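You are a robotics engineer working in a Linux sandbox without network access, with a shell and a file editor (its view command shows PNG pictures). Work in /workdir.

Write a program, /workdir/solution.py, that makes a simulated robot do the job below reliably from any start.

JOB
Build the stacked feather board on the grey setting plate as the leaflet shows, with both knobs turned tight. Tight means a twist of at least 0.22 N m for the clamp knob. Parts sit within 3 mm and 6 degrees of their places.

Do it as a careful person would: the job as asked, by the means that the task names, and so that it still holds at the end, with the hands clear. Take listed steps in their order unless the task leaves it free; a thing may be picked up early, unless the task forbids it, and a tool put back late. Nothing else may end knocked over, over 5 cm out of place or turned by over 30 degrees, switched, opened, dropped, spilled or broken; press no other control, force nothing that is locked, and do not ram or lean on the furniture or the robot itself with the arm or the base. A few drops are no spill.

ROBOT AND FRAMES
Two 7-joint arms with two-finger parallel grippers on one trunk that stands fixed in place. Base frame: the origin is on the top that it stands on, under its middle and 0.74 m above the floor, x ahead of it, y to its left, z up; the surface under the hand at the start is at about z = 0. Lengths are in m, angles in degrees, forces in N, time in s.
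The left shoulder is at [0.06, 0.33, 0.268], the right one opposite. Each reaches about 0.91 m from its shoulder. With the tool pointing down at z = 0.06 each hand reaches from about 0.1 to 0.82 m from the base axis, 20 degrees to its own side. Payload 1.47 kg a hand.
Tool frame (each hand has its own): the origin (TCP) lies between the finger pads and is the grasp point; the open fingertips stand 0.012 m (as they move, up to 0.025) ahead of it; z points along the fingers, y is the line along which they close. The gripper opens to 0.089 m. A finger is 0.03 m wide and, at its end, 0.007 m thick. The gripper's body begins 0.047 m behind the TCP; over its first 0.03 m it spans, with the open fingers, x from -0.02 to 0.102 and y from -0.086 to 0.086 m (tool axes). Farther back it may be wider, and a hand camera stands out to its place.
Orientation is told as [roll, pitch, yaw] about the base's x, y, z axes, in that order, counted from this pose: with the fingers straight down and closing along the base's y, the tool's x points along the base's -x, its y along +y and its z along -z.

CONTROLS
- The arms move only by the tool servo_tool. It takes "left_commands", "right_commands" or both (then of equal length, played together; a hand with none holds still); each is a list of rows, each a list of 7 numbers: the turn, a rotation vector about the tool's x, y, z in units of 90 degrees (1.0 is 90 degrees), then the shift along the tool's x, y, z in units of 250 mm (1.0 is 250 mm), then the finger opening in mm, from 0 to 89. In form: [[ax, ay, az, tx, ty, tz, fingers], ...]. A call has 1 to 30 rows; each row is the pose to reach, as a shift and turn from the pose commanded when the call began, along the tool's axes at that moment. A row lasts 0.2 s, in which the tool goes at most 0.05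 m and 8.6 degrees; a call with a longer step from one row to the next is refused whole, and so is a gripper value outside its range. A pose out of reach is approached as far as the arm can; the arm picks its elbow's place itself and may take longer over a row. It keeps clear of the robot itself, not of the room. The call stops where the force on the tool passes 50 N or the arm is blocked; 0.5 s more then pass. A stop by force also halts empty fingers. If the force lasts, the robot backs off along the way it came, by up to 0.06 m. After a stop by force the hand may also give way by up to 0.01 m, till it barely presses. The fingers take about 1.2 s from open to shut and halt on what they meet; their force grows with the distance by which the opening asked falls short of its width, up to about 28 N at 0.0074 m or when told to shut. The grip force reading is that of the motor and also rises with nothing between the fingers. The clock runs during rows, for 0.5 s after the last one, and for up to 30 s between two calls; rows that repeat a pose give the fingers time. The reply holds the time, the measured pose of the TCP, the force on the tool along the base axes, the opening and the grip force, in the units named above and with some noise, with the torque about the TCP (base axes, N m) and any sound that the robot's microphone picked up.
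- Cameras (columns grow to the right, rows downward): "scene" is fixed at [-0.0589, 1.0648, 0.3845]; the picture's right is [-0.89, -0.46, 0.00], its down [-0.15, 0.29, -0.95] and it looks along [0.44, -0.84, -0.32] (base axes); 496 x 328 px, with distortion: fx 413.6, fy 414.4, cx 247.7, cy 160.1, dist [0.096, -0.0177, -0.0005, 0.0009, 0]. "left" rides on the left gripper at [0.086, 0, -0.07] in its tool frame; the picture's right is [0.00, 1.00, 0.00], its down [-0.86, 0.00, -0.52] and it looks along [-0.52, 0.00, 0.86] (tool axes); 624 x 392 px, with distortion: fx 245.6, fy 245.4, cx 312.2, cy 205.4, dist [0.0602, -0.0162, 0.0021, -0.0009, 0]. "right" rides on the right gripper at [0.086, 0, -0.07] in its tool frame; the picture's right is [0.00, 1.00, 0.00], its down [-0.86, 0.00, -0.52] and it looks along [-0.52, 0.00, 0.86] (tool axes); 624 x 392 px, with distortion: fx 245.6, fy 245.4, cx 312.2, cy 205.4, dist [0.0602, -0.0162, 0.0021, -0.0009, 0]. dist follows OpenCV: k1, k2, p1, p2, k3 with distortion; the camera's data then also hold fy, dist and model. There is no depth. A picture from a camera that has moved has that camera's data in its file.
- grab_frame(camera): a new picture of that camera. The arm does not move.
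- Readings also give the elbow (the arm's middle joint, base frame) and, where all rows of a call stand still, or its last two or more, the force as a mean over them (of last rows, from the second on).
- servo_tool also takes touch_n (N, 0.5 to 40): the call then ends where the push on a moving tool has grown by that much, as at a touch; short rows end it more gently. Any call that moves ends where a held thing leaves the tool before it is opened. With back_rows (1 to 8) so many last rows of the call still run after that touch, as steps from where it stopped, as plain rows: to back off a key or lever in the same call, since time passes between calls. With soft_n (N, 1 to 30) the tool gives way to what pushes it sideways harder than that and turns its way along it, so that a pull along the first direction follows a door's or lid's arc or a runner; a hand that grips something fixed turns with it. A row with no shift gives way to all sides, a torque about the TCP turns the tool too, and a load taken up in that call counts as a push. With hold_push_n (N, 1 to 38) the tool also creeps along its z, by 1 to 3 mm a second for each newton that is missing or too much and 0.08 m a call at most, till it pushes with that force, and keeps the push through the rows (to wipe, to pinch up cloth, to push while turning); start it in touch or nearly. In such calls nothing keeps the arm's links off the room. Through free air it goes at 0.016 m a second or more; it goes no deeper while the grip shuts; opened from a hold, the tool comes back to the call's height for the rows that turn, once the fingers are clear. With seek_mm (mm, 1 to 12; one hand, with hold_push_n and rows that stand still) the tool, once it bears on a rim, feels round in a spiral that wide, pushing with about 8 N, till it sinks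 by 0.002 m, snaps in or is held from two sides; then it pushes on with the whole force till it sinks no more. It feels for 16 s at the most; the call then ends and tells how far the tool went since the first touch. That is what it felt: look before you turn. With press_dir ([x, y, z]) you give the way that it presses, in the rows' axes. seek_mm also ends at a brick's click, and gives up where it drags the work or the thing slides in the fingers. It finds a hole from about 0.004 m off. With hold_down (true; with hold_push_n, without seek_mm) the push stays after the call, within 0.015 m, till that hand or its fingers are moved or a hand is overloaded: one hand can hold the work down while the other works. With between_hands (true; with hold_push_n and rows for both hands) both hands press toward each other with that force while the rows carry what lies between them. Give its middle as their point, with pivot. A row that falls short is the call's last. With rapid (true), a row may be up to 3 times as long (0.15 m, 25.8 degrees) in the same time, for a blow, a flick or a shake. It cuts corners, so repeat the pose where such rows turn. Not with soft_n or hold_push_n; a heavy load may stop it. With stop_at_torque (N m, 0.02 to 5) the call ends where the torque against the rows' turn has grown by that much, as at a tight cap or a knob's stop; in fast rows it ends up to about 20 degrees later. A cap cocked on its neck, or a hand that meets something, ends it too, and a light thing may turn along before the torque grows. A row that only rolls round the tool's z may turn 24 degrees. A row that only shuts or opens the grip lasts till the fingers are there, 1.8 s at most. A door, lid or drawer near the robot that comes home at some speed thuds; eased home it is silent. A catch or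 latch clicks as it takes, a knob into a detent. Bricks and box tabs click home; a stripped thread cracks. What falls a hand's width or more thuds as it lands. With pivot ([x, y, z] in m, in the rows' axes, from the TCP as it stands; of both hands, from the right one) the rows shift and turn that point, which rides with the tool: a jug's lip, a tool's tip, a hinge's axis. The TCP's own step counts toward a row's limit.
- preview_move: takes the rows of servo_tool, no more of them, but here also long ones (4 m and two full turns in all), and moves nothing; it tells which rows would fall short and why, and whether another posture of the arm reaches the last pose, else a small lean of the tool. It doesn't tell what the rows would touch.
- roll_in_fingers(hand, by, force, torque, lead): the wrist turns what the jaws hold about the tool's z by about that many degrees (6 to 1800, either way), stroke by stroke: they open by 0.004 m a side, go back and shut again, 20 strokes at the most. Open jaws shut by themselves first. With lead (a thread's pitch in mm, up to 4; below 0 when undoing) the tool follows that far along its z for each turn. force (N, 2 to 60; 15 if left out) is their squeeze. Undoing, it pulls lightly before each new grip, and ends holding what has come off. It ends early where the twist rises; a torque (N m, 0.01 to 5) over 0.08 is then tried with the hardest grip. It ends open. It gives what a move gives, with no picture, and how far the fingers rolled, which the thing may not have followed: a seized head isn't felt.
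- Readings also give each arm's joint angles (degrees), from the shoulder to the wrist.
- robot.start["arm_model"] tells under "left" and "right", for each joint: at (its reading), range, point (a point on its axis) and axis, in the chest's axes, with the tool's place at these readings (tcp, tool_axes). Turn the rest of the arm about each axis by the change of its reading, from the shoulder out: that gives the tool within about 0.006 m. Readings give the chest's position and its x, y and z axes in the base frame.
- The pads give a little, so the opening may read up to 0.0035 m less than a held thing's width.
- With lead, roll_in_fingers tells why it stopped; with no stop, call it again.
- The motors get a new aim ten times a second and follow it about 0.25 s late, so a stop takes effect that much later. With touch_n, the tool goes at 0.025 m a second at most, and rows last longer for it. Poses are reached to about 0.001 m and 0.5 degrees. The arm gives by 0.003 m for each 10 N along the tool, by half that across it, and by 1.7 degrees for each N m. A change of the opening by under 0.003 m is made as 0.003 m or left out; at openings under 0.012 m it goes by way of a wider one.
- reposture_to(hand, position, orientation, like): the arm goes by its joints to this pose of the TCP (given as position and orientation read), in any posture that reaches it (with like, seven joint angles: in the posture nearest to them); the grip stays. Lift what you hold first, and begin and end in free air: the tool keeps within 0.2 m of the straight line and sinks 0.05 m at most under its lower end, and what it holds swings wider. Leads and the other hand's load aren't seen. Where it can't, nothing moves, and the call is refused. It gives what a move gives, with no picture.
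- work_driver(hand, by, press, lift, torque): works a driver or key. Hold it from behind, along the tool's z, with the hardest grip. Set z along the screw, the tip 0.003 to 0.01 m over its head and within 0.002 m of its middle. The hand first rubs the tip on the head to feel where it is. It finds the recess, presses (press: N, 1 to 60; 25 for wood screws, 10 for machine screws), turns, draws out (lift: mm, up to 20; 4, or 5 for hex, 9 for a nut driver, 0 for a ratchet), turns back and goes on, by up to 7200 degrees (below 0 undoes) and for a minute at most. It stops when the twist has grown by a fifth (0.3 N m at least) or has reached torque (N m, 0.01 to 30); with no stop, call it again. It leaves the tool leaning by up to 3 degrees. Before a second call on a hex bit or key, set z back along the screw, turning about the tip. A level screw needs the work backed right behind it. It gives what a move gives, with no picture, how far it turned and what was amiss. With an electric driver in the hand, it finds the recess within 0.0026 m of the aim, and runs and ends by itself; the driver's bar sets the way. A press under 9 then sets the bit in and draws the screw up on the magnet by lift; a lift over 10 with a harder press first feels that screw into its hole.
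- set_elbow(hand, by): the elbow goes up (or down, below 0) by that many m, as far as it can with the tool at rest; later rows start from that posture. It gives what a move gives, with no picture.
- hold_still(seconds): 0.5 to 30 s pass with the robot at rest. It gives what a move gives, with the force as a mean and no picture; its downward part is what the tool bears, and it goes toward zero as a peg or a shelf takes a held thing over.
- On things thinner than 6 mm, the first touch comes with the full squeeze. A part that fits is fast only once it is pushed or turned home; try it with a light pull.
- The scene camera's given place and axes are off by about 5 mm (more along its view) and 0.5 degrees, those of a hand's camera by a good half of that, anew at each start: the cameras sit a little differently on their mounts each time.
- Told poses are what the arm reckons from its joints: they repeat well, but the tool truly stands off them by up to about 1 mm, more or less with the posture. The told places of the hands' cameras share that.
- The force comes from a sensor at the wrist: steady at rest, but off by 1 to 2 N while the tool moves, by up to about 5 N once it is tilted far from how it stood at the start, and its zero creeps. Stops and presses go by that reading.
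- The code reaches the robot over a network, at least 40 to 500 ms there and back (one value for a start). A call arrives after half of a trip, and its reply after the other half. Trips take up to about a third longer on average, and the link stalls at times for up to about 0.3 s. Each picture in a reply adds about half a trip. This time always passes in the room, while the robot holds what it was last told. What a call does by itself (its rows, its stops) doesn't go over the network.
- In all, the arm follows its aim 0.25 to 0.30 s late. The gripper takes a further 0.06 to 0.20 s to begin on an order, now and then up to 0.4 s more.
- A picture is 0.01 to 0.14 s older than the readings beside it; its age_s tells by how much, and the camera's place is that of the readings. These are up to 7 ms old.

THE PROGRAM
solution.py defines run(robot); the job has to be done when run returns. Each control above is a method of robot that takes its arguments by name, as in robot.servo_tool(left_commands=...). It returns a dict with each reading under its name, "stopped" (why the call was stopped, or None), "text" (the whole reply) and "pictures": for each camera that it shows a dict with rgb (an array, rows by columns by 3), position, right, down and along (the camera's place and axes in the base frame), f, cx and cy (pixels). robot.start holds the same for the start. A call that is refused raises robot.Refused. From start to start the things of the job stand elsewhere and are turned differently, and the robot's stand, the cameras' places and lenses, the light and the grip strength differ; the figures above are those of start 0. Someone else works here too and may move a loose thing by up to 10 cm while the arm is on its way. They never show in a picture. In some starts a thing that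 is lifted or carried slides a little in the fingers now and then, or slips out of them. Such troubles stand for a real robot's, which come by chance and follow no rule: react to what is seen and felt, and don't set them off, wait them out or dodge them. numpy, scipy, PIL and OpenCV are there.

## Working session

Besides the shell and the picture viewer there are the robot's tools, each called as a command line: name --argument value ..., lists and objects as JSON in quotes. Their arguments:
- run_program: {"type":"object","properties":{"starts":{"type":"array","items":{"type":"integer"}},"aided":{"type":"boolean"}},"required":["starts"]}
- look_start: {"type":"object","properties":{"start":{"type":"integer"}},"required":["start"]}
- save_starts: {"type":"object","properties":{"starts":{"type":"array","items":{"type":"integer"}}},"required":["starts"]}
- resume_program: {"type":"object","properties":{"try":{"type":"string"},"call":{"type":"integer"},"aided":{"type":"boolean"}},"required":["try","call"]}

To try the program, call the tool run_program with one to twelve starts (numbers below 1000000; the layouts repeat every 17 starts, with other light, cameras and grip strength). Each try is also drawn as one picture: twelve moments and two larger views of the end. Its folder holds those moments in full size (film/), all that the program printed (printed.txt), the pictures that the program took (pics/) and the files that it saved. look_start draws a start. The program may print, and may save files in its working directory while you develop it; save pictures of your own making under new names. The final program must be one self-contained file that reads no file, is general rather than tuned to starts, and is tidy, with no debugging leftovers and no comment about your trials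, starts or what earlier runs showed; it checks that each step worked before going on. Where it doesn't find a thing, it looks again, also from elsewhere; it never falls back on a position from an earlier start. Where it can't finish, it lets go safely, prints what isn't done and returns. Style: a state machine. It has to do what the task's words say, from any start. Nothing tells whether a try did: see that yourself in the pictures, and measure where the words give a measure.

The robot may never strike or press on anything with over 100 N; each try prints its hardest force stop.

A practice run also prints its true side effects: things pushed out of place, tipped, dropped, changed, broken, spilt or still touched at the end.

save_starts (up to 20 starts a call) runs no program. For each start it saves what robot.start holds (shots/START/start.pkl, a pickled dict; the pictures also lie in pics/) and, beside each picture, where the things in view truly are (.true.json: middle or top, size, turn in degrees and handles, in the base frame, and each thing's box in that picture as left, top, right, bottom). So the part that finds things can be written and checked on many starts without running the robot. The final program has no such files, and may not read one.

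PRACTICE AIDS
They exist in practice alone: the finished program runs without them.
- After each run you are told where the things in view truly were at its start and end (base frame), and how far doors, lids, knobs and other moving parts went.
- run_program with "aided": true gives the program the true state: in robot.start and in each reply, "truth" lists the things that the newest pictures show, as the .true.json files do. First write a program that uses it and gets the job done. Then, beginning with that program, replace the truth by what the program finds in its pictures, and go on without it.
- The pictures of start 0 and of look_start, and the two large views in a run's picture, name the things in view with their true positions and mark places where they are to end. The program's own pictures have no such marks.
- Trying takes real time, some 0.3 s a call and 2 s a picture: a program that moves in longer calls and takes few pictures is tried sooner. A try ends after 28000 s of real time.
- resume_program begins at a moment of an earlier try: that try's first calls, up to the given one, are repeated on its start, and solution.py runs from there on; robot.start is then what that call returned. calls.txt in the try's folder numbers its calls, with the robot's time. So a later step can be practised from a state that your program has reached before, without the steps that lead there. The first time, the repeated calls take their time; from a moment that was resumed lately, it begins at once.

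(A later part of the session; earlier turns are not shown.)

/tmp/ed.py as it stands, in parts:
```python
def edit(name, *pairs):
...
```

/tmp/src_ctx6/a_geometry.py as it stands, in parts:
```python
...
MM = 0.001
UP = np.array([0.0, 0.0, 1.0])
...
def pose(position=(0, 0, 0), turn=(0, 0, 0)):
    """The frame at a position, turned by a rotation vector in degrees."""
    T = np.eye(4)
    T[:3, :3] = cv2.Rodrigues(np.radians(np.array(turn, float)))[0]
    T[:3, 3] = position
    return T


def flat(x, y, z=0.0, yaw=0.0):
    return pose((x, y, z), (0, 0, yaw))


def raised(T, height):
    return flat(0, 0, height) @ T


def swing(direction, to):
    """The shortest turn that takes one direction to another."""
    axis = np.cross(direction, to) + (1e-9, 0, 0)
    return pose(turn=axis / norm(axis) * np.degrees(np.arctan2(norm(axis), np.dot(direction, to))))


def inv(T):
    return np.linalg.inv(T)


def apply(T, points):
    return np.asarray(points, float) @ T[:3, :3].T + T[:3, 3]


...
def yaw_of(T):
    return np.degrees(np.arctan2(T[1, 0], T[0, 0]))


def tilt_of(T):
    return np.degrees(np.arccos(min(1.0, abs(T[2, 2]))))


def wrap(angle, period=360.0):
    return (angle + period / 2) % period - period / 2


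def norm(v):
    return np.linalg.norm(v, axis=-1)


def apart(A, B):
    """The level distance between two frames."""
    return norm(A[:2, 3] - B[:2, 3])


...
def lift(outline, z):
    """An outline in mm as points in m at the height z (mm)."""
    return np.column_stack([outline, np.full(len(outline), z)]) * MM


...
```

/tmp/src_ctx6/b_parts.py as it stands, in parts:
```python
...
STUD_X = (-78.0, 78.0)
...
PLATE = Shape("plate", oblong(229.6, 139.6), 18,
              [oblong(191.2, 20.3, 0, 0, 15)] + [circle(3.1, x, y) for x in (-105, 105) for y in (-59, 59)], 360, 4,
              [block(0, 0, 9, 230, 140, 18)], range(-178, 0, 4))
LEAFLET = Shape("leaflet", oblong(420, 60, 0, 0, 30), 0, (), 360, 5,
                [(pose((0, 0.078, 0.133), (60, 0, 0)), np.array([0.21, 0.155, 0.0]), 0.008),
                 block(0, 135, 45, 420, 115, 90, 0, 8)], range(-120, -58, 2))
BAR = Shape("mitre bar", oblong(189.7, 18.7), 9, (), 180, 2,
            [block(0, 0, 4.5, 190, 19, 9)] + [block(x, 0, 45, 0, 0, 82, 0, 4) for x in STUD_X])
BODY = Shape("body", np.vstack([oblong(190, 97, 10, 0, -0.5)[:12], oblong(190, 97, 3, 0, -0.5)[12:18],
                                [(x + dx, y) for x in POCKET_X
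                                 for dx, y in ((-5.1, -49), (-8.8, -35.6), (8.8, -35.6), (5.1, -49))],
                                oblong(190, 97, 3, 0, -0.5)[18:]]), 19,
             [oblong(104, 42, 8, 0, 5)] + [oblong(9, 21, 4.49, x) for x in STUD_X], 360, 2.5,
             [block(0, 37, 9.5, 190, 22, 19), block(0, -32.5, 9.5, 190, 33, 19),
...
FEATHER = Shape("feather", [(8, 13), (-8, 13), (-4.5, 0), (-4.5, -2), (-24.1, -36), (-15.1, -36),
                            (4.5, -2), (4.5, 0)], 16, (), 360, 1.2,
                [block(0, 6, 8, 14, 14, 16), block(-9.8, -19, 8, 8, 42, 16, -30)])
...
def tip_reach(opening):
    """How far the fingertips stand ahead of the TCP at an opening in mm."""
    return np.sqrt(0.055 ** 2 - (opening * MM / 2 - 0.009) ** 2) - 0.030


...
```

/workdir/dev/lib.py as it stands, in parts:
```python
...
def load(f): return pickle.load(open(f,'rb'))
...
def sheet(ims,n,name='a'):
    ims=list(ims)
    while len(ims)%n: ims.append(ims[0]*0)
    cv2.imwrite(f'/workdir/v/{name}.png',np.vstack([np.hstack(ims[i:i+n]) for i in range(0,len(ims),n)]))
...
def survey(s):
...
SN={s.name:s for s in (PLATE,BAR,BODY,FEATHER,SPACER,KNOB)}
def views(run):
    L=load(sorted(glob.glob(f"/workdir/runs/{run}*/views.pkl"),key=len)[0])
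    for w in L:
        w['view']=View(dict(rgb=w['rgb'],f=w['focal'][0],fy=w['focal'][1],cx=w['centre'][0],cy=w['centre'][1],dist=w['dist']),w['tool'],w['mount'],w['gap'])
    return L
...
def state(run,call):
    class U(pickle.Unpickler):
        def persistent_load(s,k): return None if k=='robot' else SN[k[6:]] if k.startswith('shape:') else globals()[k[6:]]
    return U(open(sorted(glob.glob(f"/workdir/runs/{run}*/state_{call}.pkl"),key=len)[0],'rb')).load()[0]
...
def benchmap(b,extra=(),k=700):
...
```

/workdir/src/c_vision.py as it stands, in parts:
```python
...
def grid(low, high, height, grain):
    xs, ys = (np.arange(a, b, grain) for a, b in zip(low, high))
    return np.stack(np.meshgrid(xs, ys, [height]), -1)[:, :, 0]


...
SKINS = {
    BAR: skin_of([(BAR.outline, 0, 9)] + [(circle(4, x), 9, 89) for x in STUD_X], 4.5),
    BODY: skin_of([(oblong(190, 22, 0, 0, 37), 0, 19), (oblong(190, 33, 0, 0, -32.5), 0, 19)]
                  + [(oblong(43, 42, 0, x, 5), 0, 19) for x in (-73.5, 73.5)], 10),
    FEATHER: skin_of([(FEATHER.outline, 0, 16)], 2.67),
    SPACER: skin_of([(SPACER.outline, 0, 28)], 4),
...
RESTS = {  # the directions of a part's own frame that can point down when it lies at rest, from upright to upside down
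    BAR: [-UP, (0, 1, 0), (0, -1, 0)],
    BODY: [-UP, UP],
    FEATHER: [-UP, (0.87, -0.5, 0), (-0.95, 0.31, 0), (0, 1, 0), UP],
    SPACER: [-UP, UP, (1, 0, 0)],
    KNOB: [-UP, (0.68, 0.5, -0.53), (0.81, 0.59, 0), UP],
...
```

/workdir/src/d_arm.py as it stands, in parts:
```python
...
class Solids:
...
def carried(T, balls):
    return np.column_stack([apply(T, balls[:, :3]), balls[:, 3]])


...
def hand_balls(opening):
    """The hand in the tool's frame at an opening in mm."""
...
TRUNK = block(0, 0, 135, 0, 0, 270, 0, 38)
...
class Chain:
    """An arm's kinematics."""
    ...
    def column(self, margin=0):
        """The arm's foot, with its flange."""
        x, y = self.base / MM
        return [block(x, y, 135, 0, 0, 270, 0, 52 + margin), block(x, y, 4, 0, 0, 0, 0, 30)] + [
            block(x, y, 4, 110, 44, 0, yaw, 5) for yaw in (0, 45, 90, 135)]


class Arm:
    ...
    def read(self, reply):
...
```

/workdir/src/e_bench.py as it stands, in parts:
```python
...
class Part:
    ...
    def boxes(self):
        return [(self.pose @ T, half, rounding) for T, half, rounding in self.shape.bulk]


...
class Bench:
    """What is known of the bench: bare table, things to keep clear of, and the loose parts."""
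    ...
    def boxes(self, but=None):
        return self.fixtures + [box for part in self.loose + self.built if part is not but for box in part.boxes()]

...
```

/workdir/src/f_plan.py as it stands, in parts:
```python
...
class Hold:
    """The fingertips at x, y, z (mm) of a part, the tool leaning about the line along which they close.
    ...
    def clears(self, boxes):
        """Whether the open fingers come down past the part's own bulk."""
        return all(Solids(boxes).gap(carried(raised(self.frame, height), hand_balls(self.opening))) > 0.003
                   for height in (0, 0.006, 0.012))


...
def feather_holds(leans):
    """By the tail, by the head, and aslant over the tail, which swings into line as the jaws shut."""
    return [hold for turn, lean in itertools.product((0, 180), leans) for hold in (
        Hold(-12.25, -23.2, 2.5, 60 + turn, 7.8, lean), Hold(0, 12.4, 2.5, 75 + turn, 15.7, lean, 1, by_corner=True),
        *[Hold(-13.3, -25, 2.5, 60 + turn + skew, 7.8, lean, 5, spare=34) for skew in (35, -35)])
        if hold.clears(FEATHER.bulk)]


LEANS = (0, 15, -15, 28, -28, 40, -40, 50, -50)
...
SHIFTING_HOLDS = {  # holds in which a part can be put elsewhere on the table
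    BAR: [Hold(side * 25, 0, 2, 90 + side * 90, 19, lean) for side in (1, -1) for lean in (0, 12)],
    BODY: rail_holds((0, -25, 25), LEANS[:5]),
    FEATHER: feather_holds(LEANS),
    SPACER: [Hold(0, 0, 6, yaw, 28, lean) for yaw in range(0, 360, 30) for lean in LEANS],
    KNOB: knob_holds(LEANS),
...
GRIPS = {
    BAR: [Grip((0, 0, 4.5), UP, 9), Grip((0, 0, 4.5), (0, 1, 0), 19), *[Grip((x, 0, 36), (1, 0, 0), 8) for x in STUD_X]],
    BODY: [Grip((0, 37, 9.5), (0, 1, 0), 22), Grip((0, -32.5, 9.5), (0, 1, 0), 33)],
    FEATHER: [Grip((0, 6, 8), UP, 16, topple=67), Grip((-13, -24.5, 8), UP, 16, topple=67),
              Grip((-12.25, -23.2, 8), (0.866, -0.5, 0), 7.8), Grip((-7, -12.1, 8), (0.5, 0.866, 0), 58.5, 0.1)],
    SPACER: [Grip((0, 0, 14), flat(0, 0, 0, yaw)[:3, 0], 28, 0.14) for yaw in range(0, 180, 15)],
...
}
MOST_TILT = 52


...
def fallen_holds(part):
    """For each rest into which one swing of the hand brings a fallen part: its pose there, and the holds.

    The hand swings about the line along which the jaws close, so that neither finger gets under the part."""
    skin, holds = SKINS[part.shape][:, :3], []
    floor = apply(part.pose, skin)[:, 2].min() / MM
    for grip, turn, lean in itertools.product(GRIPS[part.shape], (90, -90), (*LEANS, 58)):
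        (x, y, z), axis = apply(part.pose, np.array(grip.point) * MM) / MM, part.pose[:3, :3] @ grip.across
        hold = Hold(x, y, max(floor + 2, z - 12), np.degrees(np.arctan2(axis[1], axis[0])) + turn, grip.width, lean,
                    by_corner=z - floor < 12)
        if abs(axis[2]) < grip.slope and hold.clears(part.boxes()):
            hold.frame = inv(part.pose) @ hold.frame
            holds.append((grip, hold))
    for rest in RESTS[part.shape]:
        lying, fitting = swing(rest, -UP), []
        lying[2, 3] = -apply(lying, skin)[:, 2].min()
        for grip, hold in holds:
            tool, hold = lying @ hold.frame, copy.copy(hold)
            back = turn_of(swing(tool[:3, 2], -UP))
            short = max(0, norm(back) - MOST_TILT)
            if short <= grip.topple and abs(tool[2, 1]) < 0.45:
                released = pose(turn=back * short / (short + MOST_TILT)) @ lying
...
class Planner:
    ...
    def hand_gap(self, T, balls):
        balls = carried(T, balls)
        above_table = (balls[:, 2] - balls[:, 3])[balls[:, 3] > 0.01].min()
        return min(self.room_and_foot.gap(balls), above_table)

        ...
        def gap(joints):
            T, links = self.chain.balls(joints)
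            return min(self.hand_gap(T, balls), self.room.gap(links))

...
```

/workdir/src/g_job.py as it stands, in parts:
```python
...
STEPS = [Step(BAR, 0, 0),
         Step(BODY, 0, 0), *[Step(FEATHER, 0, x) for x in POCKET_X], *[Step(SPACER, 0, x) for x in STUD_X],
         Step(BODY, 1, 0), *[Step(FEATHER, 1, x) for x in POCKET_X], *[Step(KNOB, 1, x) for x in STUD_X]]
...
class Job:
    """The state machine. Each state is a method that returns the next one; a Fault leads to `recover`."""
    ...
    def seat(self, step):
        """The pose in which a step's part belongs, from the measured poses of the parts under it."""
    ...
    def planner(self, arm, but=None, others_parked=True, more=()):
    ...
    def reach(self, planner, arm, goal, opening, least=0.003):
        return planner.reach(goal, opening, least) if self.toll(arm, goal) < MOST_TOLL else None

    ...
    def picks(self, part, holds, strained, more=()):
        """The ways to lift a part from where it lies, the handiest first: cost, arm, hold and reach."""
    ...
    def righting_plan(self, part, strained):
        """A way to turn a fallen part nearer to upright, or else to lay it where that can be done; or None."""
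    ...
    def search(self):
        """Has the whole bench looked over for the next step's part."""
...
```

```bash
cd /workdir; export OMP_NUM_THREADS=1; cat dev/ed.py; cat > dev/x16.py <<'E'
# how far, and to where, does the co-worker move things? (truth at the time of "has been moved")
exec(open('/workdir/dev/lib.py').read())
import re,os
for d in sorted(glob.glob('/workdir/runs/02[6-9]_*')+glob.glob('/workdir/runs/03*')):
    if not os.path.exists(d+'/log.txt'): continue
    L=open(d+'/log.txt').read().splitlines(); call=None
    for i,l in enumerate(L):
        if 'has been moved' in l or 'is not where it was' in l:
            try:
                a=int(re.search(r'call (\d+)',L[i+1])[1]); b=int(re.search(r'call (\d+)',[x for x in L[i+2:] if x.startswith('[choose')][0])[1])
                nx=[int(re.search(r'call (\d+)',x)[1]) for x in L[i+2:] if x.startswith('[choose')]
                A=state(d.split('/')[-1],a); B=state(d.split('/')[-1],nx[1])
            except Exception as e: print(d,e); continue
            old=A.plan.part; new=[p for p in B.bench.loose+B.bench.built if p.shape is old.shape and all(apart(p.pose,q.pose)>0.004 for q in A.bench.loose+A.bench.built if q.shape is old.shape) and p in B.bench.loose]
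            print(d.split('/')[-1],l[:40],old.pose[:2,3],round(yaw_of(old.pose)),[(round(apart(p.pose,old.pose)*1000),round(wrap(yaw_of(p.pose)-yaw_of(old.pose))),round(1000*Solids(B.bench.boxes(p)).gap(np.column_stack([apply(p.pose,lift(p.shape.outline,5)),np.zeros(len(p.shape.outline))])))) for p in new])
E
python dev/x16.py 2>&1 | cut -c1-160
```

```text
def edit(name, *pairs):
    p='/workdir/src/'+name; s=open(p).read()
    for a,b in zip(pairs[::2],pairs[1::2]):
        if isinstance(a,tuple):
            assert s.count(a[0])==1,(name,a[0],s.count(a[0])); i=s.index(a[0]); j=s.index(a[1],i) if a[1] else len(s); s=s[:i]+b+s[j:]
        else:
            assert s.count(a)==1,(name,a,s.count(a)); s=s.replace(a,b)
    open(p,'w').write(s)
026_start1 take: the feather has been moved [ 0.237 -0.088] -51 [(101, 9, 48)]
026_start2 approach: the feather is not where it wa [0.509 0.312] -14 []
026_start9 approach: the feather is not where it wa [0.361 0.377] 58 [(8, 1, 61)]
026_start9 approach: the feather is not where it wa [0.354 0.38 ] 59 [(8, 0, 66)]
026_start9 approach: the feather is not where it wa [0.364 0.376] 59 [(9, 1, 60)]
026_start9 approach: the feather is not where it wa [0.356 0.381] 60 [(0, 0, 61)]
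026_start9 approach: the feather is not where it wa [0.356 0.381] 60 [(0, 0, 60)]
026_start9 approach: the feather is not where it wa [0.357 0.381] 60 [(0, 0, 61)]
026_start9 approach: the feather is not where it wa [0.356 0.38 ] 60 [(0, 0, 61)]
026_start9 approach: the feather is not where it wa [0.357 0.381] 60 [(0, 0, 60)]
026_start9 approach: the feather is not where it wa [0.357 0.381] 60 [(1, 0, 61)]
026_start9 approach: the feather is not where it wa [0.356 0.38 ] 60 [(0, 0, 61)]
026_start9 approach: the feather is not where it wa [0.357 0.381] 60 [(0, 0, 61)]
026_start9 approach: the feather is not where it wa [0.356 0.381] 60 [(0, 0, 61)]
026_start9 approach: the feather is not where it wa [0.357 0.381] 60 [(0, 0, 60)]
026_start9 approach: the feather is not where it wa [0.356 0.381] 60 [(0, 0, 61)]
026_start9 approach: the feather is not where it wa [0.356 0.381] 60 [(0, 0, 61)]
026_start9 approach: the feather is not where it wa [0.356 0.381] 60 [(0, 0, 61)]
026_start9 approach: the feather is not where it wa [0.356 0.38 ] 60 [(10, -1, 68)]
026_start9 approach: the feather is not where it wa [0.364 0.374] 59 []
027_start11 take: the feather has been moved [ 0.35  -0.065] 80 []
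027_start13 take: the feather has been moved [ 0.38  -0.164] -114 [(52, 8, 40)]
027_start7 take: the feather has been moved [ 0.447 -0.25 ] -58 []
027_start8 take: the body has been moved [0.382 0.208] -41 []
027_start8 approach: the feather is not where it wa [ 0.175 -0.43 ] 126 [(0, 0, 62)]
027_start8 approach: the feather is not where it wa [ 0.175 -0.43 ] 126 [(0, 0, 62)]
027_start8 approach: the feather is not where it wa [ 0.175 -0.43 ] 126 [(1, 0, 62)]
027_start8 approach: the feather is not where it wa [ 0.175 -0.43 ] 126 [(0, 0, 62)]
027_start8 approach: the feather is not where it wa [ 0.175 -0.43 ] 126 [(0, 0, 62)]
027_start8 approach: the feather is not where it wa [ 0.175 -0.43 ] 126 [(0, 0, 62)]
027_start8 approach: the feather is not where it wa [ 0.175 -0.43 ] 126 [(0, 0, 62)]
027_start8 approach: the feather is not where it wa [ 0.175 -0.43 ] 127 [(0, 0, 62)]
027_start8 approach: the feather is not where it wa [ 0.175 -0.43 ] 126 [(0, 0, 62)]
027_start8 approach: the feather is not where it wa [ 0.175 -0.43 ] 126 [(0, 0, 62)]
027_start8 approach: the feather is not where it wa [ 0.175 -0.43 ] 126 [(0, 0, 62)]
027_start8 approach: the feather is not where it wa [ 0.175 -0.43 ] 126 [(0, 0, 62)]
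027_start8 approach: the feather is not where it wa [ 0.175 -0.43 ] 126 [(0, 0, 62)]
027_start8 approach: the feather is not where it wa [ 0.175 -0.43 ] 126 [(0, 0, 62)]
027_start8 approach: the feather is not where it wa [ 0.175 -0.43 ] 126 [(0, 0, 62)]
027_start8 approach: the feather is not where it wa [ 0.175 -0.43 ] 126 [(0, 0, 62)]
027_start8 approach: the feather is not where it wa [ 0.175 -0.43 ] 126 [(0, 0, 62)]
027_start8 approach: the feather is not where it wa [ 0.175 -0.43 ] 126 [(0, 0, 62)]
027_start8 approach: the feather is not where it wa [ 0.175 -0.43 ] 126 [(0, 0, 62)]
027_start8 approach: the feather is not where it wa [ 0.175 -0.43 ] 126 [(0, 0, 62)]
027_start8 approach: the feather is not where it wa [ 0.175 -0.43 ] 126 [(0, 0, 62)]
027_start8 approach: the feather is not where it wa [ 0.175 -0.43 ] 126 [(0, 0, 62)]
027_start8 approach: the feather is not where it wa [ 0.175 -0.43 ] 126 [(0, 0, 62)]
027_start8 approach: the feather is not where it wa [ 0.175 -0.43 ] 126 [(0, 0, 62)]
027_start8 approach: the feather is not where it wa [ 0.175 -0.43 ] 126 [(0, 0, 62)]
027_start8 approach: the feather is not where it wa [ 0.175 -0.43 ] 126 [(0, 0, 62)]
027_start8 approach: the feather is not where it wa [ 0.175 -0.43 ] 126 [(0, 0, 62)]
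027_start8 approach: the feather is not where it wa [ 0.175 -0.43 ] 126 [(0, 0, 62)]
027_start8 approach: the feather is not where it wa [ 0.175 -0.43 ] 127 [(0, 0, 62)]
027_start8 approach: the feather is not where it wa [ 0.175 -0.43 ] 126 [(0, 0, 62)]
027_start8 approach: the feather is not where it wa [ 0.175 -0.43 ] 126 [(0, 0, 62)]
027_start8 approach: the feather is not where it wa [ 0.175 -0.43 ] 126 [(0, 0, 62)]
027_start8 approach: the feather is not where it wa [ 0.175 -0.43 ] 126 [(0, 0, 62)]
027_start8 approach: the feather is not where it wa [ 0.175 -0.43 ] 126 [(0, 0, 62)]
027_start8 approach: the feather is not where it wa [ 0.175 -0.43 ] 126 [(0, 0, 62)]
027_start8 approach: the feather is not where it wa [ 0.175 -0.43 ] 126 [(0, 0, 62)]
/workdir/runs/027_start8 'NoneType' object is not subscriptable
033_start18 take: the feather has been moved [0.471 0.13 ] 168 []
033_start21 approach: the feather is not where it wa [0.488 0.077] 172 [(202, -10, 1)]
033_start22 take: the spacer has been moved [0.499 0.617] 0 []
033_start22 approach: the feather is not where it wa [0.115 0.207] -34 [(0, 0, 197)]
033_start22 approach: the feather is not where it wa [0.114 0.207] -34 [(0, 0, 197)]
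033_start22 approach: the feather is not where it wa [0.114 0.207] -34 [(1, 0, 197)]
033_start24 take: the spacer has been moved [0.169 0.019] 0 [(92, 0, 108)]
033_start29 take: the feather has been moved [ 0.364 -0.031] 151 []
033_start6 take: the feather has been moved [ 0.557 -0.089] -93 []
033_start8 take: the feather has been moved [ 0.199 -0.011] -175 [(71, 5, 22)]
033_start9 take: the feather has been moved [0.391 0.183] -172 []
```

```bash
cd /workdir; export OMP_NUM_THREADS=1; cat > dev/mc.py <<'E'
# coverage of the holds for parts moved by up to 10 cm (or laid anywhere), with the board nearly finished
from lib import *
from multiprocessing import Pool
def debug_state(*a): pass
def job(s):
    d,arms,truth=survey(s); b=load(f'bench{s}.pkl')
    class R(Fake): Refused=KeyError
    j=Job(R(d['start'])); j.plate=b['plate']; j.bench=B=Bench.__new__(Bench)
    B.plate=Part(PLATE,j.plate); B.cells=grid((0,-0.9),(0.85,1.1),0,LEAFLET.grain); B.bare=b['bare']; B.fixtures=b['fixtures']; B.loose=[Part(SN[n],T) for n,T in b['loose']]; B.built=[]
    j.crew=[a for a in j.arms if norm(a.chain.base-j.plate[:2,3])<0.7]
    return j
def one(s):
    j=job(s); B=j.bench; parts=list(B.loose); rng=np.random.default_rng(s); out=[]
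    for p in parts:
        last=max(i for i,st in enumerate(STEPS) if st.shape is p.shape)
        B.built=[Part(st.shape,j.seat(st)) for st in STEPS[:last]]
        others=[q for q in parts if q is not p and min(i for i,st in enumerate(STEPS) if st.shape is q.shape)>last]
        for k in range(N):
            for _ in range(30):
                r,a=rng.uniform(0.04,0.1)*(k>0),rng.uniform(0,6.283); T=flat(r*np.cos(a),r*np.sin(a))@p.pose@flat(0,0,0,rng.uniform(-15,15)*(k>0))
                P=apply(T,lift(p.shape.outline,5)); q=Part(p.shape,T); B.loose=others+[q]
                if k==0 or P[:,0].min()>0.02 and Solids(B.boxes(q)+[x for a in j.arms for x in a.chain.column()]+[TRUNK]).gap(np.column_stack([P,0*P[:,0]]))>0.012: break
            else: continue
            w=next(j.picks(q,SHIFTING_HOLDS[q.shape],False),None) or next(j.picks(q,SHIFTING_HOLDS[q.shape],True),None)
            out.append((s,p.shape.name,k,T,w and (w[2].cost,w[3].gap,bool(w[3].strained))))
    return out
N=8
if __name__=='__main__':
    with Pool(2) as p: R=sum(p.map(one,range(17)),[])
    pickle.dump(R,open('/tmp/mc.pkl','wb'))
    for n in ('mitre bar','body','feather','spacer','knob'):
        for k in (0,1):
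            r=[x for x in R if x[1]==n and (x[2]>0)==k]; print(n,'moved'*k,len(r),'none',sum(x[4] is None for x in r),'strained',sum(bool(x[4]) and x[4][2] for x in r))
    if '-v' in sys.argv:
        for x in R:
            if x[4] is None: print(x[:3],x[3][:2,3],round(yaw_of(x[3])))
E
cd dev; time python mc.py
```

```text
mitre bar  17 none 1 strained 0
mitre bar moved 118 none 30 strained 0
body  34 none 0 strained 0
body moved 238 none 1 strained 0
feather  170 none 2 strained 1
feather moved 1190 none 21 strained 6
spacer  34 none 0 strained 0
spacer moved 238 none 1 strained 1
knob  34 none 0 strained 0
knob moved 238 none 0 strained 0
real	0m35.770s
user	1m6.683s
sys	0m0.531s
```

```bash
cd /workdir; export OMP_NUM_THREADS=1; python - <<'E'
exec(open('/workdir/dev/ed.py').read())
edit('f_plan.py',
'''    """By the tail, by the head, and aslant over the tail, which swings into line as the jaws shut."""
    return [hold for turn, lean in itertools.product((0, 180), leans) for hold in (
        Hold(-12.25, -23.2, 2.5, 60 + turn, 7.8, lean), Hold(0, 12.4, 2.5, 75 + turn, 15.7, lean, 1, by_corner=True),
        *[Hold(-13.3, -25, 2.5, 60 + turn + skew, 7.8, lean, 5, spare=34) for skew in (35, -35)])
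        if hold.clears(FEATHER.bulk)]
''','''    """By the tail, by the head, from end to end, and aslant over the tail, which swings into line as the jaws shut."""
    return [hold for turn, lean in itertools.product((0, 180), leans) for hold in (
        Hold(-12.25, -23.2, 2.5, 60 + turn, 7.8, lean), Hold(0, 12.4, 2.5, 75 + turn, 15.7, lean, 1, by_corner=True),
        Hold(-7, -12.1, 2.5, 150 + turn, 58.5, lean, 3, spare=10),
        *[Hold(-13.3, -25, 2.5, 60 + turn + skew, 7.8, lean, 5, spare=34) for skew in (35, -35)])
        if hold.clears(FEATHER.bulk)]
''',
'''    BAR: [Hold(side * 25, 0, 2, 90 + side * 90, 19, lean) for side in (1, -1) for lean in (0, 12)],
''','''    BAR: [Hold(side * 25, 0, 2, 90 + side * 90, 19, lean) for side in (1, -1) for lean in (0, 12)] + [
        Hold(x, 0, 60, yaw, 8, lean, 4) for x in STUD_X for yaw in (90, 270) for lean in LEANS[:7]],
''')
E
cd dev; python - <<'E'
from lib import *
for h in SHIFTING_HOLDS[FEATHER]:
    if h.width>50: print(round(tilt_of(h.frame)),end=' ')
print([ (round(tilt_of(h.frame)),h.clears(BAR.bulk)) for h in SHIFTING_HOLDS[BAR]])
for w,sp in ((58.5,10),(58.5,12),(58.5,16)):
    h=Hold(-7, -12.1, 2.5, 150, w, 0, 3, spare=sp); print(sp,Solids(FEATHER.bulk).gap(carried(h.frame,hand_balls(h.opening))))
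P=apply(inv(h.frame),lift(FEATHER.outline,8))/MM; print(P)
E
python mc.py -v
```

```text
0 15 15 28 28 40 40 50 50 0 15 15 28 28 40 40 50 50 [(0, True), (12, True), (0, True), (12, True), (0, True), (15, True), (15, True), (28, True), (28, True), (40, True), (40, True), (0, True), (15, True), (15, True), (28, True), (28, True), (40, True), (40, True), (0, True), (15, True), (15, True), (28, True), (28, True), (40, True), (40, True), (0, True), (15, True), (15, True), (28, True), (28, True), (40, True), (40, True)]
10 0.005522807687094943
12 0.006521805390662938
16 0.008520300859311433
[[  0.44  -29.237  15.636]
 [-13.416 -21.237  15.636]
 [ -3.885 -11.729  15.636]
 [ -2.885  -9.997  15.636]
 [ -2.859  29.248  15.636]
 [  4.935  24.748  15.636]
 [  4.909 -14.497  15.636]
 [  3.909 -16.229  15.636]]
mitre bar  17 none 0 strained 0
mitre bar moved 118 none 1 strained 0
body  34 none 0 strained 0
body moved 238 none 1 strained 0
feather  170 none 1 strained 1
feather moved 1190 none 11 strained 4
spacer  34 none 0 strained 0
spacer moved 238 none 1 strained 1
knob  34 none 0 strained 0
knob moved 238 none 0 strained 0
(1, 'feather', 1) [0.228 0.29 ] -85
(1, 'feather', 4) [0.236 0.295] -78
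(2, 'spacer', 7) [0.592 0.201] 3
(3, 'feather', 4) [0.083 0.245] -73
(4, 'body', 2) [0.12  0.331] 83
(5, 'feather', 3) [0.24  0.448] 13
(6, 'mitre bar', 7) [0.515 0.249] 91
(6, 'feather', 5) [ 0.546 -0.038] -92
(6, 'feather', 0) [0.182 0.294] -49
(6, 'feather', 5) [0.16  0.247] -58
(13, 'feather', 1) [0.164 0.266] -112
(13, 'feather', 3) [0.153 0.269] -135
(13, 'feather', 7) [0.165 0.255] -119
(16, 'feather', 2) [0.211 0.335] 59
(16, 'feather', 6) [0.121 0.399] 49
```

```bash
cd /workdir/dev; export OMP_NUM_THREADS=1; cat > x17.py <<'E'
from mc import *
R=[x for x in load('/tmp/mc.pkl') if x[4] is None]
def rolled(h,r):
    h=copy.copy(h); tip=pose((0,0,tip_reach(h.width))); h.frame=raised(h.frame@tip@pose(turn=(r,0,0))@inv(tip),(h.opening/2+7)*MM*abs(np.sin(np.radians(r)))); return h
for s,n,k,T,_ in R:
    j=job(s); B=j.bench; sh=SN[n]; q=Part(sh,T); last=max(i for i,st in enumerate(STEPS) if st.shape is sh)
    B.built=[Part(st.shape,j.seat(st)) for st in STEPS[:last]]; B.loose=[q]
    H=SHIFTING_HOLDS[sh]; res=[]
    def best(H,least):
        return sum(bool(j.planner(a,q).reach(T@h.frame,h.opening,least)) for a in j.crew for h in H)
    gaps=max(min(j.planner(j.crew[0],q).hand_gap(raised(T@h.frame,z),hand_balls(h.opening)) for z in (0,0.01,0.03,0.07,0.14)) for h in H)
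    res=[best(H,0.003),best(H,0.0),best([rolled(h,r) for h in H if h.width<35 and h.opening<50 for r in (20,-20)],0.003)]
    m=Chain.MARGIN; Chain.MARGIN=m*0+1; res.append(best(H,0.003)); Chain.MARGIN=m
    B.built=B.built[:2]; res.append(best(H,0.003))
    print(s,n,T[:2,3],round(yaw_of(T)),'plate',j.plate[:2,3],'gap',round(gaps*1000),res)
E
python x17.py
```

```text
1 feather [0.228 0.29 ] -85 plate [0.335 0.27 ] gap 10 [0, 1, 2, 0, 25]
1 feather [0.236 0.295] -78 plate [0.335 0.27 ] gap 9 [0, 0, 5, 0, 23]
2 spacer [0.592 0.201] 3 plate [0.335 0.37 ] gap -12 [0, 0, 0, 0, 0]
3 feather [0.083 0.245] -73 plate [0.335 0.17 ] gap -2 [0, 0, 0, 0, 0]
4 body [0.12  0.331] 83 plate [0.335 0.119] gap -16 [0, 0, 0, 0, 0]
5 feather [0.24  0.448] 13 plate [0.335 0.47 ] gap 12 [0, 0, 0, 0, 8]
6 mitre bar [0.515 0.249] 91 plate [0.285 0.219] gap -10 [0, 0, 0, 0, 0]
6 feather [ 0.546 -0.038] -92 plate [0.285 0.219] gap -6 [0, 0, 0, 0, 0]
6 feather [0.182 0.294] -49 plate [0.285 0.219] gap -12 [0, 0, 0, 0, 3]
6 feather [0.16  0.247] -58 plate [0.285 0.219] gap 6 [0, 0, 7, 0, 10]
13 feather [0.164 0.266] -112 plate [0.285 0.22 ] gap -10 [0, 0, 1, 0, 7]
13 feather [0.153 0.269] -135 plate [0.285 0.22 ] gap -3 [0, 0, 1, 0, 3]
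13 feather [0.165 0.255] -119 plate [0.285 0.22 ] gap -3 [0, 0, 2, 0, 10]
16 feather [0.211 0.335] 59 plate [0.335 0.27 ] gap 13 [0, 0, 10, 0, 33]
16 feather [0.121 0.399] 49 plate [0.335 0.27 ] gap -1 [0, 0, 0, 0, 0]
```

```bash
cd /workdir/dev; export OMP_NUM_THREADS=1; python -c "import mujoco" ; python -c "import pybullet"; cat > mc2.py <<'E'
# coverage of the holds for fallen parts near the board, at all stages
from mc import *
def drop(T,shape,solids):
    P=apply(T,SKINS[shape][:,:3]); P[:,2]-=P[:,2].min(); z0=apply(T,SKINS[shape][:,:3])[:,2].min()
    for z in np.arange(0.125,-0.0005,-0.001):
        g=solids.gaps(np.column_stack([P+UP*z,0*P[:,0]]))
        if g.min()<0.0005: 
            touch=P[g<0.002][:,:2]; c=P[:,:2].mean(0)
            if len(touch)<3 or cv2.pointPolygonTest(cv2.convexHull((touch*1000).astype(np.float32)),tuple(map(float,c*1000)),True)<-1: return None
            break
    return raised(T,z-z0)
def one(s):
    j=job(s); B=j.bench; parts=list(B.loose); rng=np.random.default_rng(s); out=[]
    while len(out)<N:
        i=rng.integers(2,len(STEPS)); sh=STEPS[i].shape
        if sh is BODY: continue
        B.built=[Part(st.shape,j.seat(st)) for st in STEPS[:i]]; rest=[]
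        for st in STEPS[i+1:]: rest.append([p for p in parts if p.shape is st.shape and p not in rest][0])
        B.loose=rest; r=rng.integers(len(RESTS[sh]))
        T=flat(*(j.plate[:2,3]+rng.normal(size=2)*(0.09,0.13)),0,rng.uniform(0,360))@swing(RESTS[sh][r],-UP)
        if T[0,3]<0.05: continue
        T=drop(T,sh,Solids(B.boxes()+[x for a in j.arms for x in a.chain.column()]+[TRUNK]))
        if T is None or T[2,3]>0.12: continue
        q=Part(sh,T,True); B.loose=rest+[q]; t=time.time()
        plan=j.righting_plan(q,False) or j.righting_plan(q,True)
        out.append((s,sh.name,i,r,T,bool(plan),apply(T,SKINS[sh][:,:3])[:,2].min(),time.time()-t))
    return out
N=14
if __name__=='__main__':
    for run,c in (('033_start2',55),('033_start13',436)):
        try: j=state(run,c)
        except IndexError: print(run,'no state'); continue
        if run.endswith('t2'): j.bench.loose.append([p for p in state(run,42).bench.loose if p.shape is BAR][0])
        else: j.bench.loose.append(Part(FEATHER,[w for w in views(run) if w['tag']=='examine'][-1]['held'],True))
        q=[p for p in j.bench.loose if p.fallen][0]; p=j.righting_plan(q,False) or j.righting_plan(q,True); print(run,p and (p.hold.width,p.hold.opening,tilt_of(p.pick.goal),p.pick.gap,p.target[2,:3]))
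    with Pool(2) as p: R=sum(p.map(one,range(17)),[])
    pickle.dump(R,open('/tmp/mc2.pkl','wb'))
    for n in ('feather','spacer','knob'):
        for k in (0,1):
            r=[x for x in R if x[1]==n and (x[6]>0.005)==k]; print(n,'on something'*k,len(r),'none',sum(not x[5] for x in r),'by rest',collections.Counter(int(x[3]) for x in r if not x[5]).most_common(),'t %.1f'%max([x[7] for x in r]+[0]))
E
ls ../runs/033_start13/state_43*; time python mc2.py
```

```text
../runs/033_start13/state_435.pkl
033_start2 None
033_start13 no state
feather  124 none 9 by rest [(2, 3), (3, 2), (0, 2), (1, 1), (4, 1)] t 2.7
feather on something 42 none 4 by rest [(4, 3), (2, 1)] t 0.7
spacer  19 none 3 by rest [(1, 2), (2, 1)] t 3.5
spacer on something 12 none 4 by rest [(2, 2), (1, 2)] t 3.9
knob  31 none 0 by rest [] t 0.7
knob on something 10 none 1 by rest [(2, 1)] t 0.7Traceback (most recent call last):
  File "<string>", line 1, in <module>
    import pybullet
ModuleNotFoundError: No module named 'pybullet'

real	0m51.376s
user	1m37.708s
sys	0m0.400s
```

```bash
cd /workdir; export OMP_NUM_THREADS=1; python - <<'E'
exec(open('/workdir/dev/ed.py').read())
edit('f_plan.py',
('''    for grip, turn, lean in itertools.product(GRIPS[part.shape], (90, -90), (*LEANS, 58)):''','''    for rest in RESTS[part.shape]:'''),
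'''    for grip, turn, lean, (depth, aside, spare, cost) in itertools.product(
            GRIPS[part.shape], (90, -90), (*LEANS, 58), BITES):
        (x, y, z), axis = apply(part.pose, np.array(grip.point) * MM) / MM, part.pose[:3, :3] @ grip.across
        if abs(axis[2]) < grip.slope:
            tips, yaw = max(floor + 2, z - depth), np.degrees(np.arctan2(axis[1], axis[0])) + turn
            hold = Hold(x - aside * axis[1], y + aside * axis[0], tips, yaw, grip.width, lean, cost, z - tips < 10, spare)
            if hold.clears(part.boxes()):
                hold.frame = inv(part.pose) @ hold.frame
                holds.append((grip, hold))
''',
'''MOST_TILT = 52
''','''# How the fingers take a grip: their depth below it, offset along it and spare opening (mm), and the cost of that.
BITES = ((12, 0, 16, 0), (2, 0, 10, 8), (2, 9, 10, 10), (2, -9, 10, 10))
MOST_TILT = 52
''')
E
cd dev; sed -i 's/436/435/' mc2.py; time python mc2.py
```

```text
033_start2 (16, 26, np.float64(27.999999999999996), np.float64(0.004507111968976933), array([ 0.951, -0.31 ,  0.   ]))
033_start13 (7.8, 17.8, np.float64(14.999999999999996), np.float64(0.0031279888596659282), array([0., 0., 1.]))
feather  124 none 4 by rest [(0, 1), (3, 1), (1, 1), (2, 1)] t 3.4
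feather on something 42 none 4 by rest [(4, 3), (2, 1)] t 1.2
spacer  19 none 2 by rest [(2, 1), (1, 1)] t 2.5
spacer on something 12 none 2 by rest [(2, 1), (1, 1)] t 4.5
knob  31 none 0 by rest [] t 0.9
knob on something 10 none 0 by rest [] t 0.8
real	1m11.436s
user	2m17.217s
sys	0m0.496s
```

```bash
cd /workdir/dev; export OMP_NUM_THREADS=1; cat > x18.py <<'E'
from mc import *
R=[x for x in load('/tmp/mc2.pkl') if not x[5]]; ims=[]
for s,n,i,r,T,_,z,t in R:
    j=job(s); B=j.bench; sh=SN[n]; q=Part(sh,T,True); parts=list(B.loose)
    B.built=[Part(st.shape,j.seat(st)) for st in STEPS[:i]]; rest=[]
    for st in STEPS[i+1:]: rest.append([p for p in parts if p.shape is st.shape and p not in rest][0])
    B.loose=rest+[q]; o=[]
    for lying,H in fallen_holds(q):
        pl=j.planner(j.crew[0],q); g=np.array([min(pl.hand_gap(raised(T@h.frame,z),hand_balls(h.opening)) for z in (0,0.007,0.014,0.03,0.07,0.14)) for h in H])
        o.append((len(H),round(g.max()*1000),sum(1 for _ in j.picks(q,H,True))))
    c=apply(T,SKINS[sh][:,:3]).mean(0)
    print(s,n,i,r,(c-j.plate[:3,3]).round(3),'plate y %.2f'%j.plate[1,3],o)
    im=benchmap(B,[],1400); u=int((0.9-c[1])*1400),int((0.85-c[0])*1400); im=np.pad(im,((150,150),(150,150),(0,0)))[u[1]:u[1]+300,u[0]:u[0]+300]; ims.append(im)
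sheet(ims,4)
E
python x18.py
```

```text
0 spacer 7 2 [-0.013 -0.149  0.014] plate y 0.22 [(14, -7, 0), (14, -2, 0), (42, -2, 0)]
2 spacer 7 1 [ 0.103 -0.042  0.014] plate y 0.37 [(504, 35, 167), (42, -2, 0)]
3 feather 14 0 [-0.229  0.066  0.008] plate y 0.17 [(134, 3, 0), (20, -10, 0), (20, -57, 0)]
4 feather 12 4 [0.027 0.02  0.026] plate y 0.12 [(20, -18, 0), (20, -18, 0), (134, -14, 0)]
4 spacer 7 2 [-0.061 -0.085  0.032] plate y 0.12 [(14, -4, 0), (14, -4, 0), (42, -3, 0)]
6 spacer 8 1 [0.019 0.116 0.032] plate y 0.22 [(504, 18, 87), (42, 2, 0)]
6 feather 2 3 [ 0.084 -0.038  0.023] plate y 0.22 [(72, 3, 0), (136, 3, 0), (160, 3, 0)]
7 feather 12 1 [-0.089  0.009  0.006] plate y 0.12 [(20, 8, 0), (232, 5, 0), (24, -4, 0), (72, -4, 0), (20, -28, 0)]
7 feather 11 4 [-0.05  -0.003  0.045] plate y 0.12 [(20, -1, 0), (20, -8, 0), (134, -2, 0)]
10 feather 14 2 [-0.002  0.114  0.026] plate y 0.57 [(24, -11, 0), (160, -11, 0), (136, -13, 0)]
16 feather 11 4 [0.021 0.021 0.026] plate y 0.27 [(20, -18, 0), (20, -18, 0), (134, -18, 0)]
16 feather 13 2 [-0.092 -0.057  0.008] plate y 0.27 [(24, -17, 0), (160, -1, 0), (136, -1, 0)]
```

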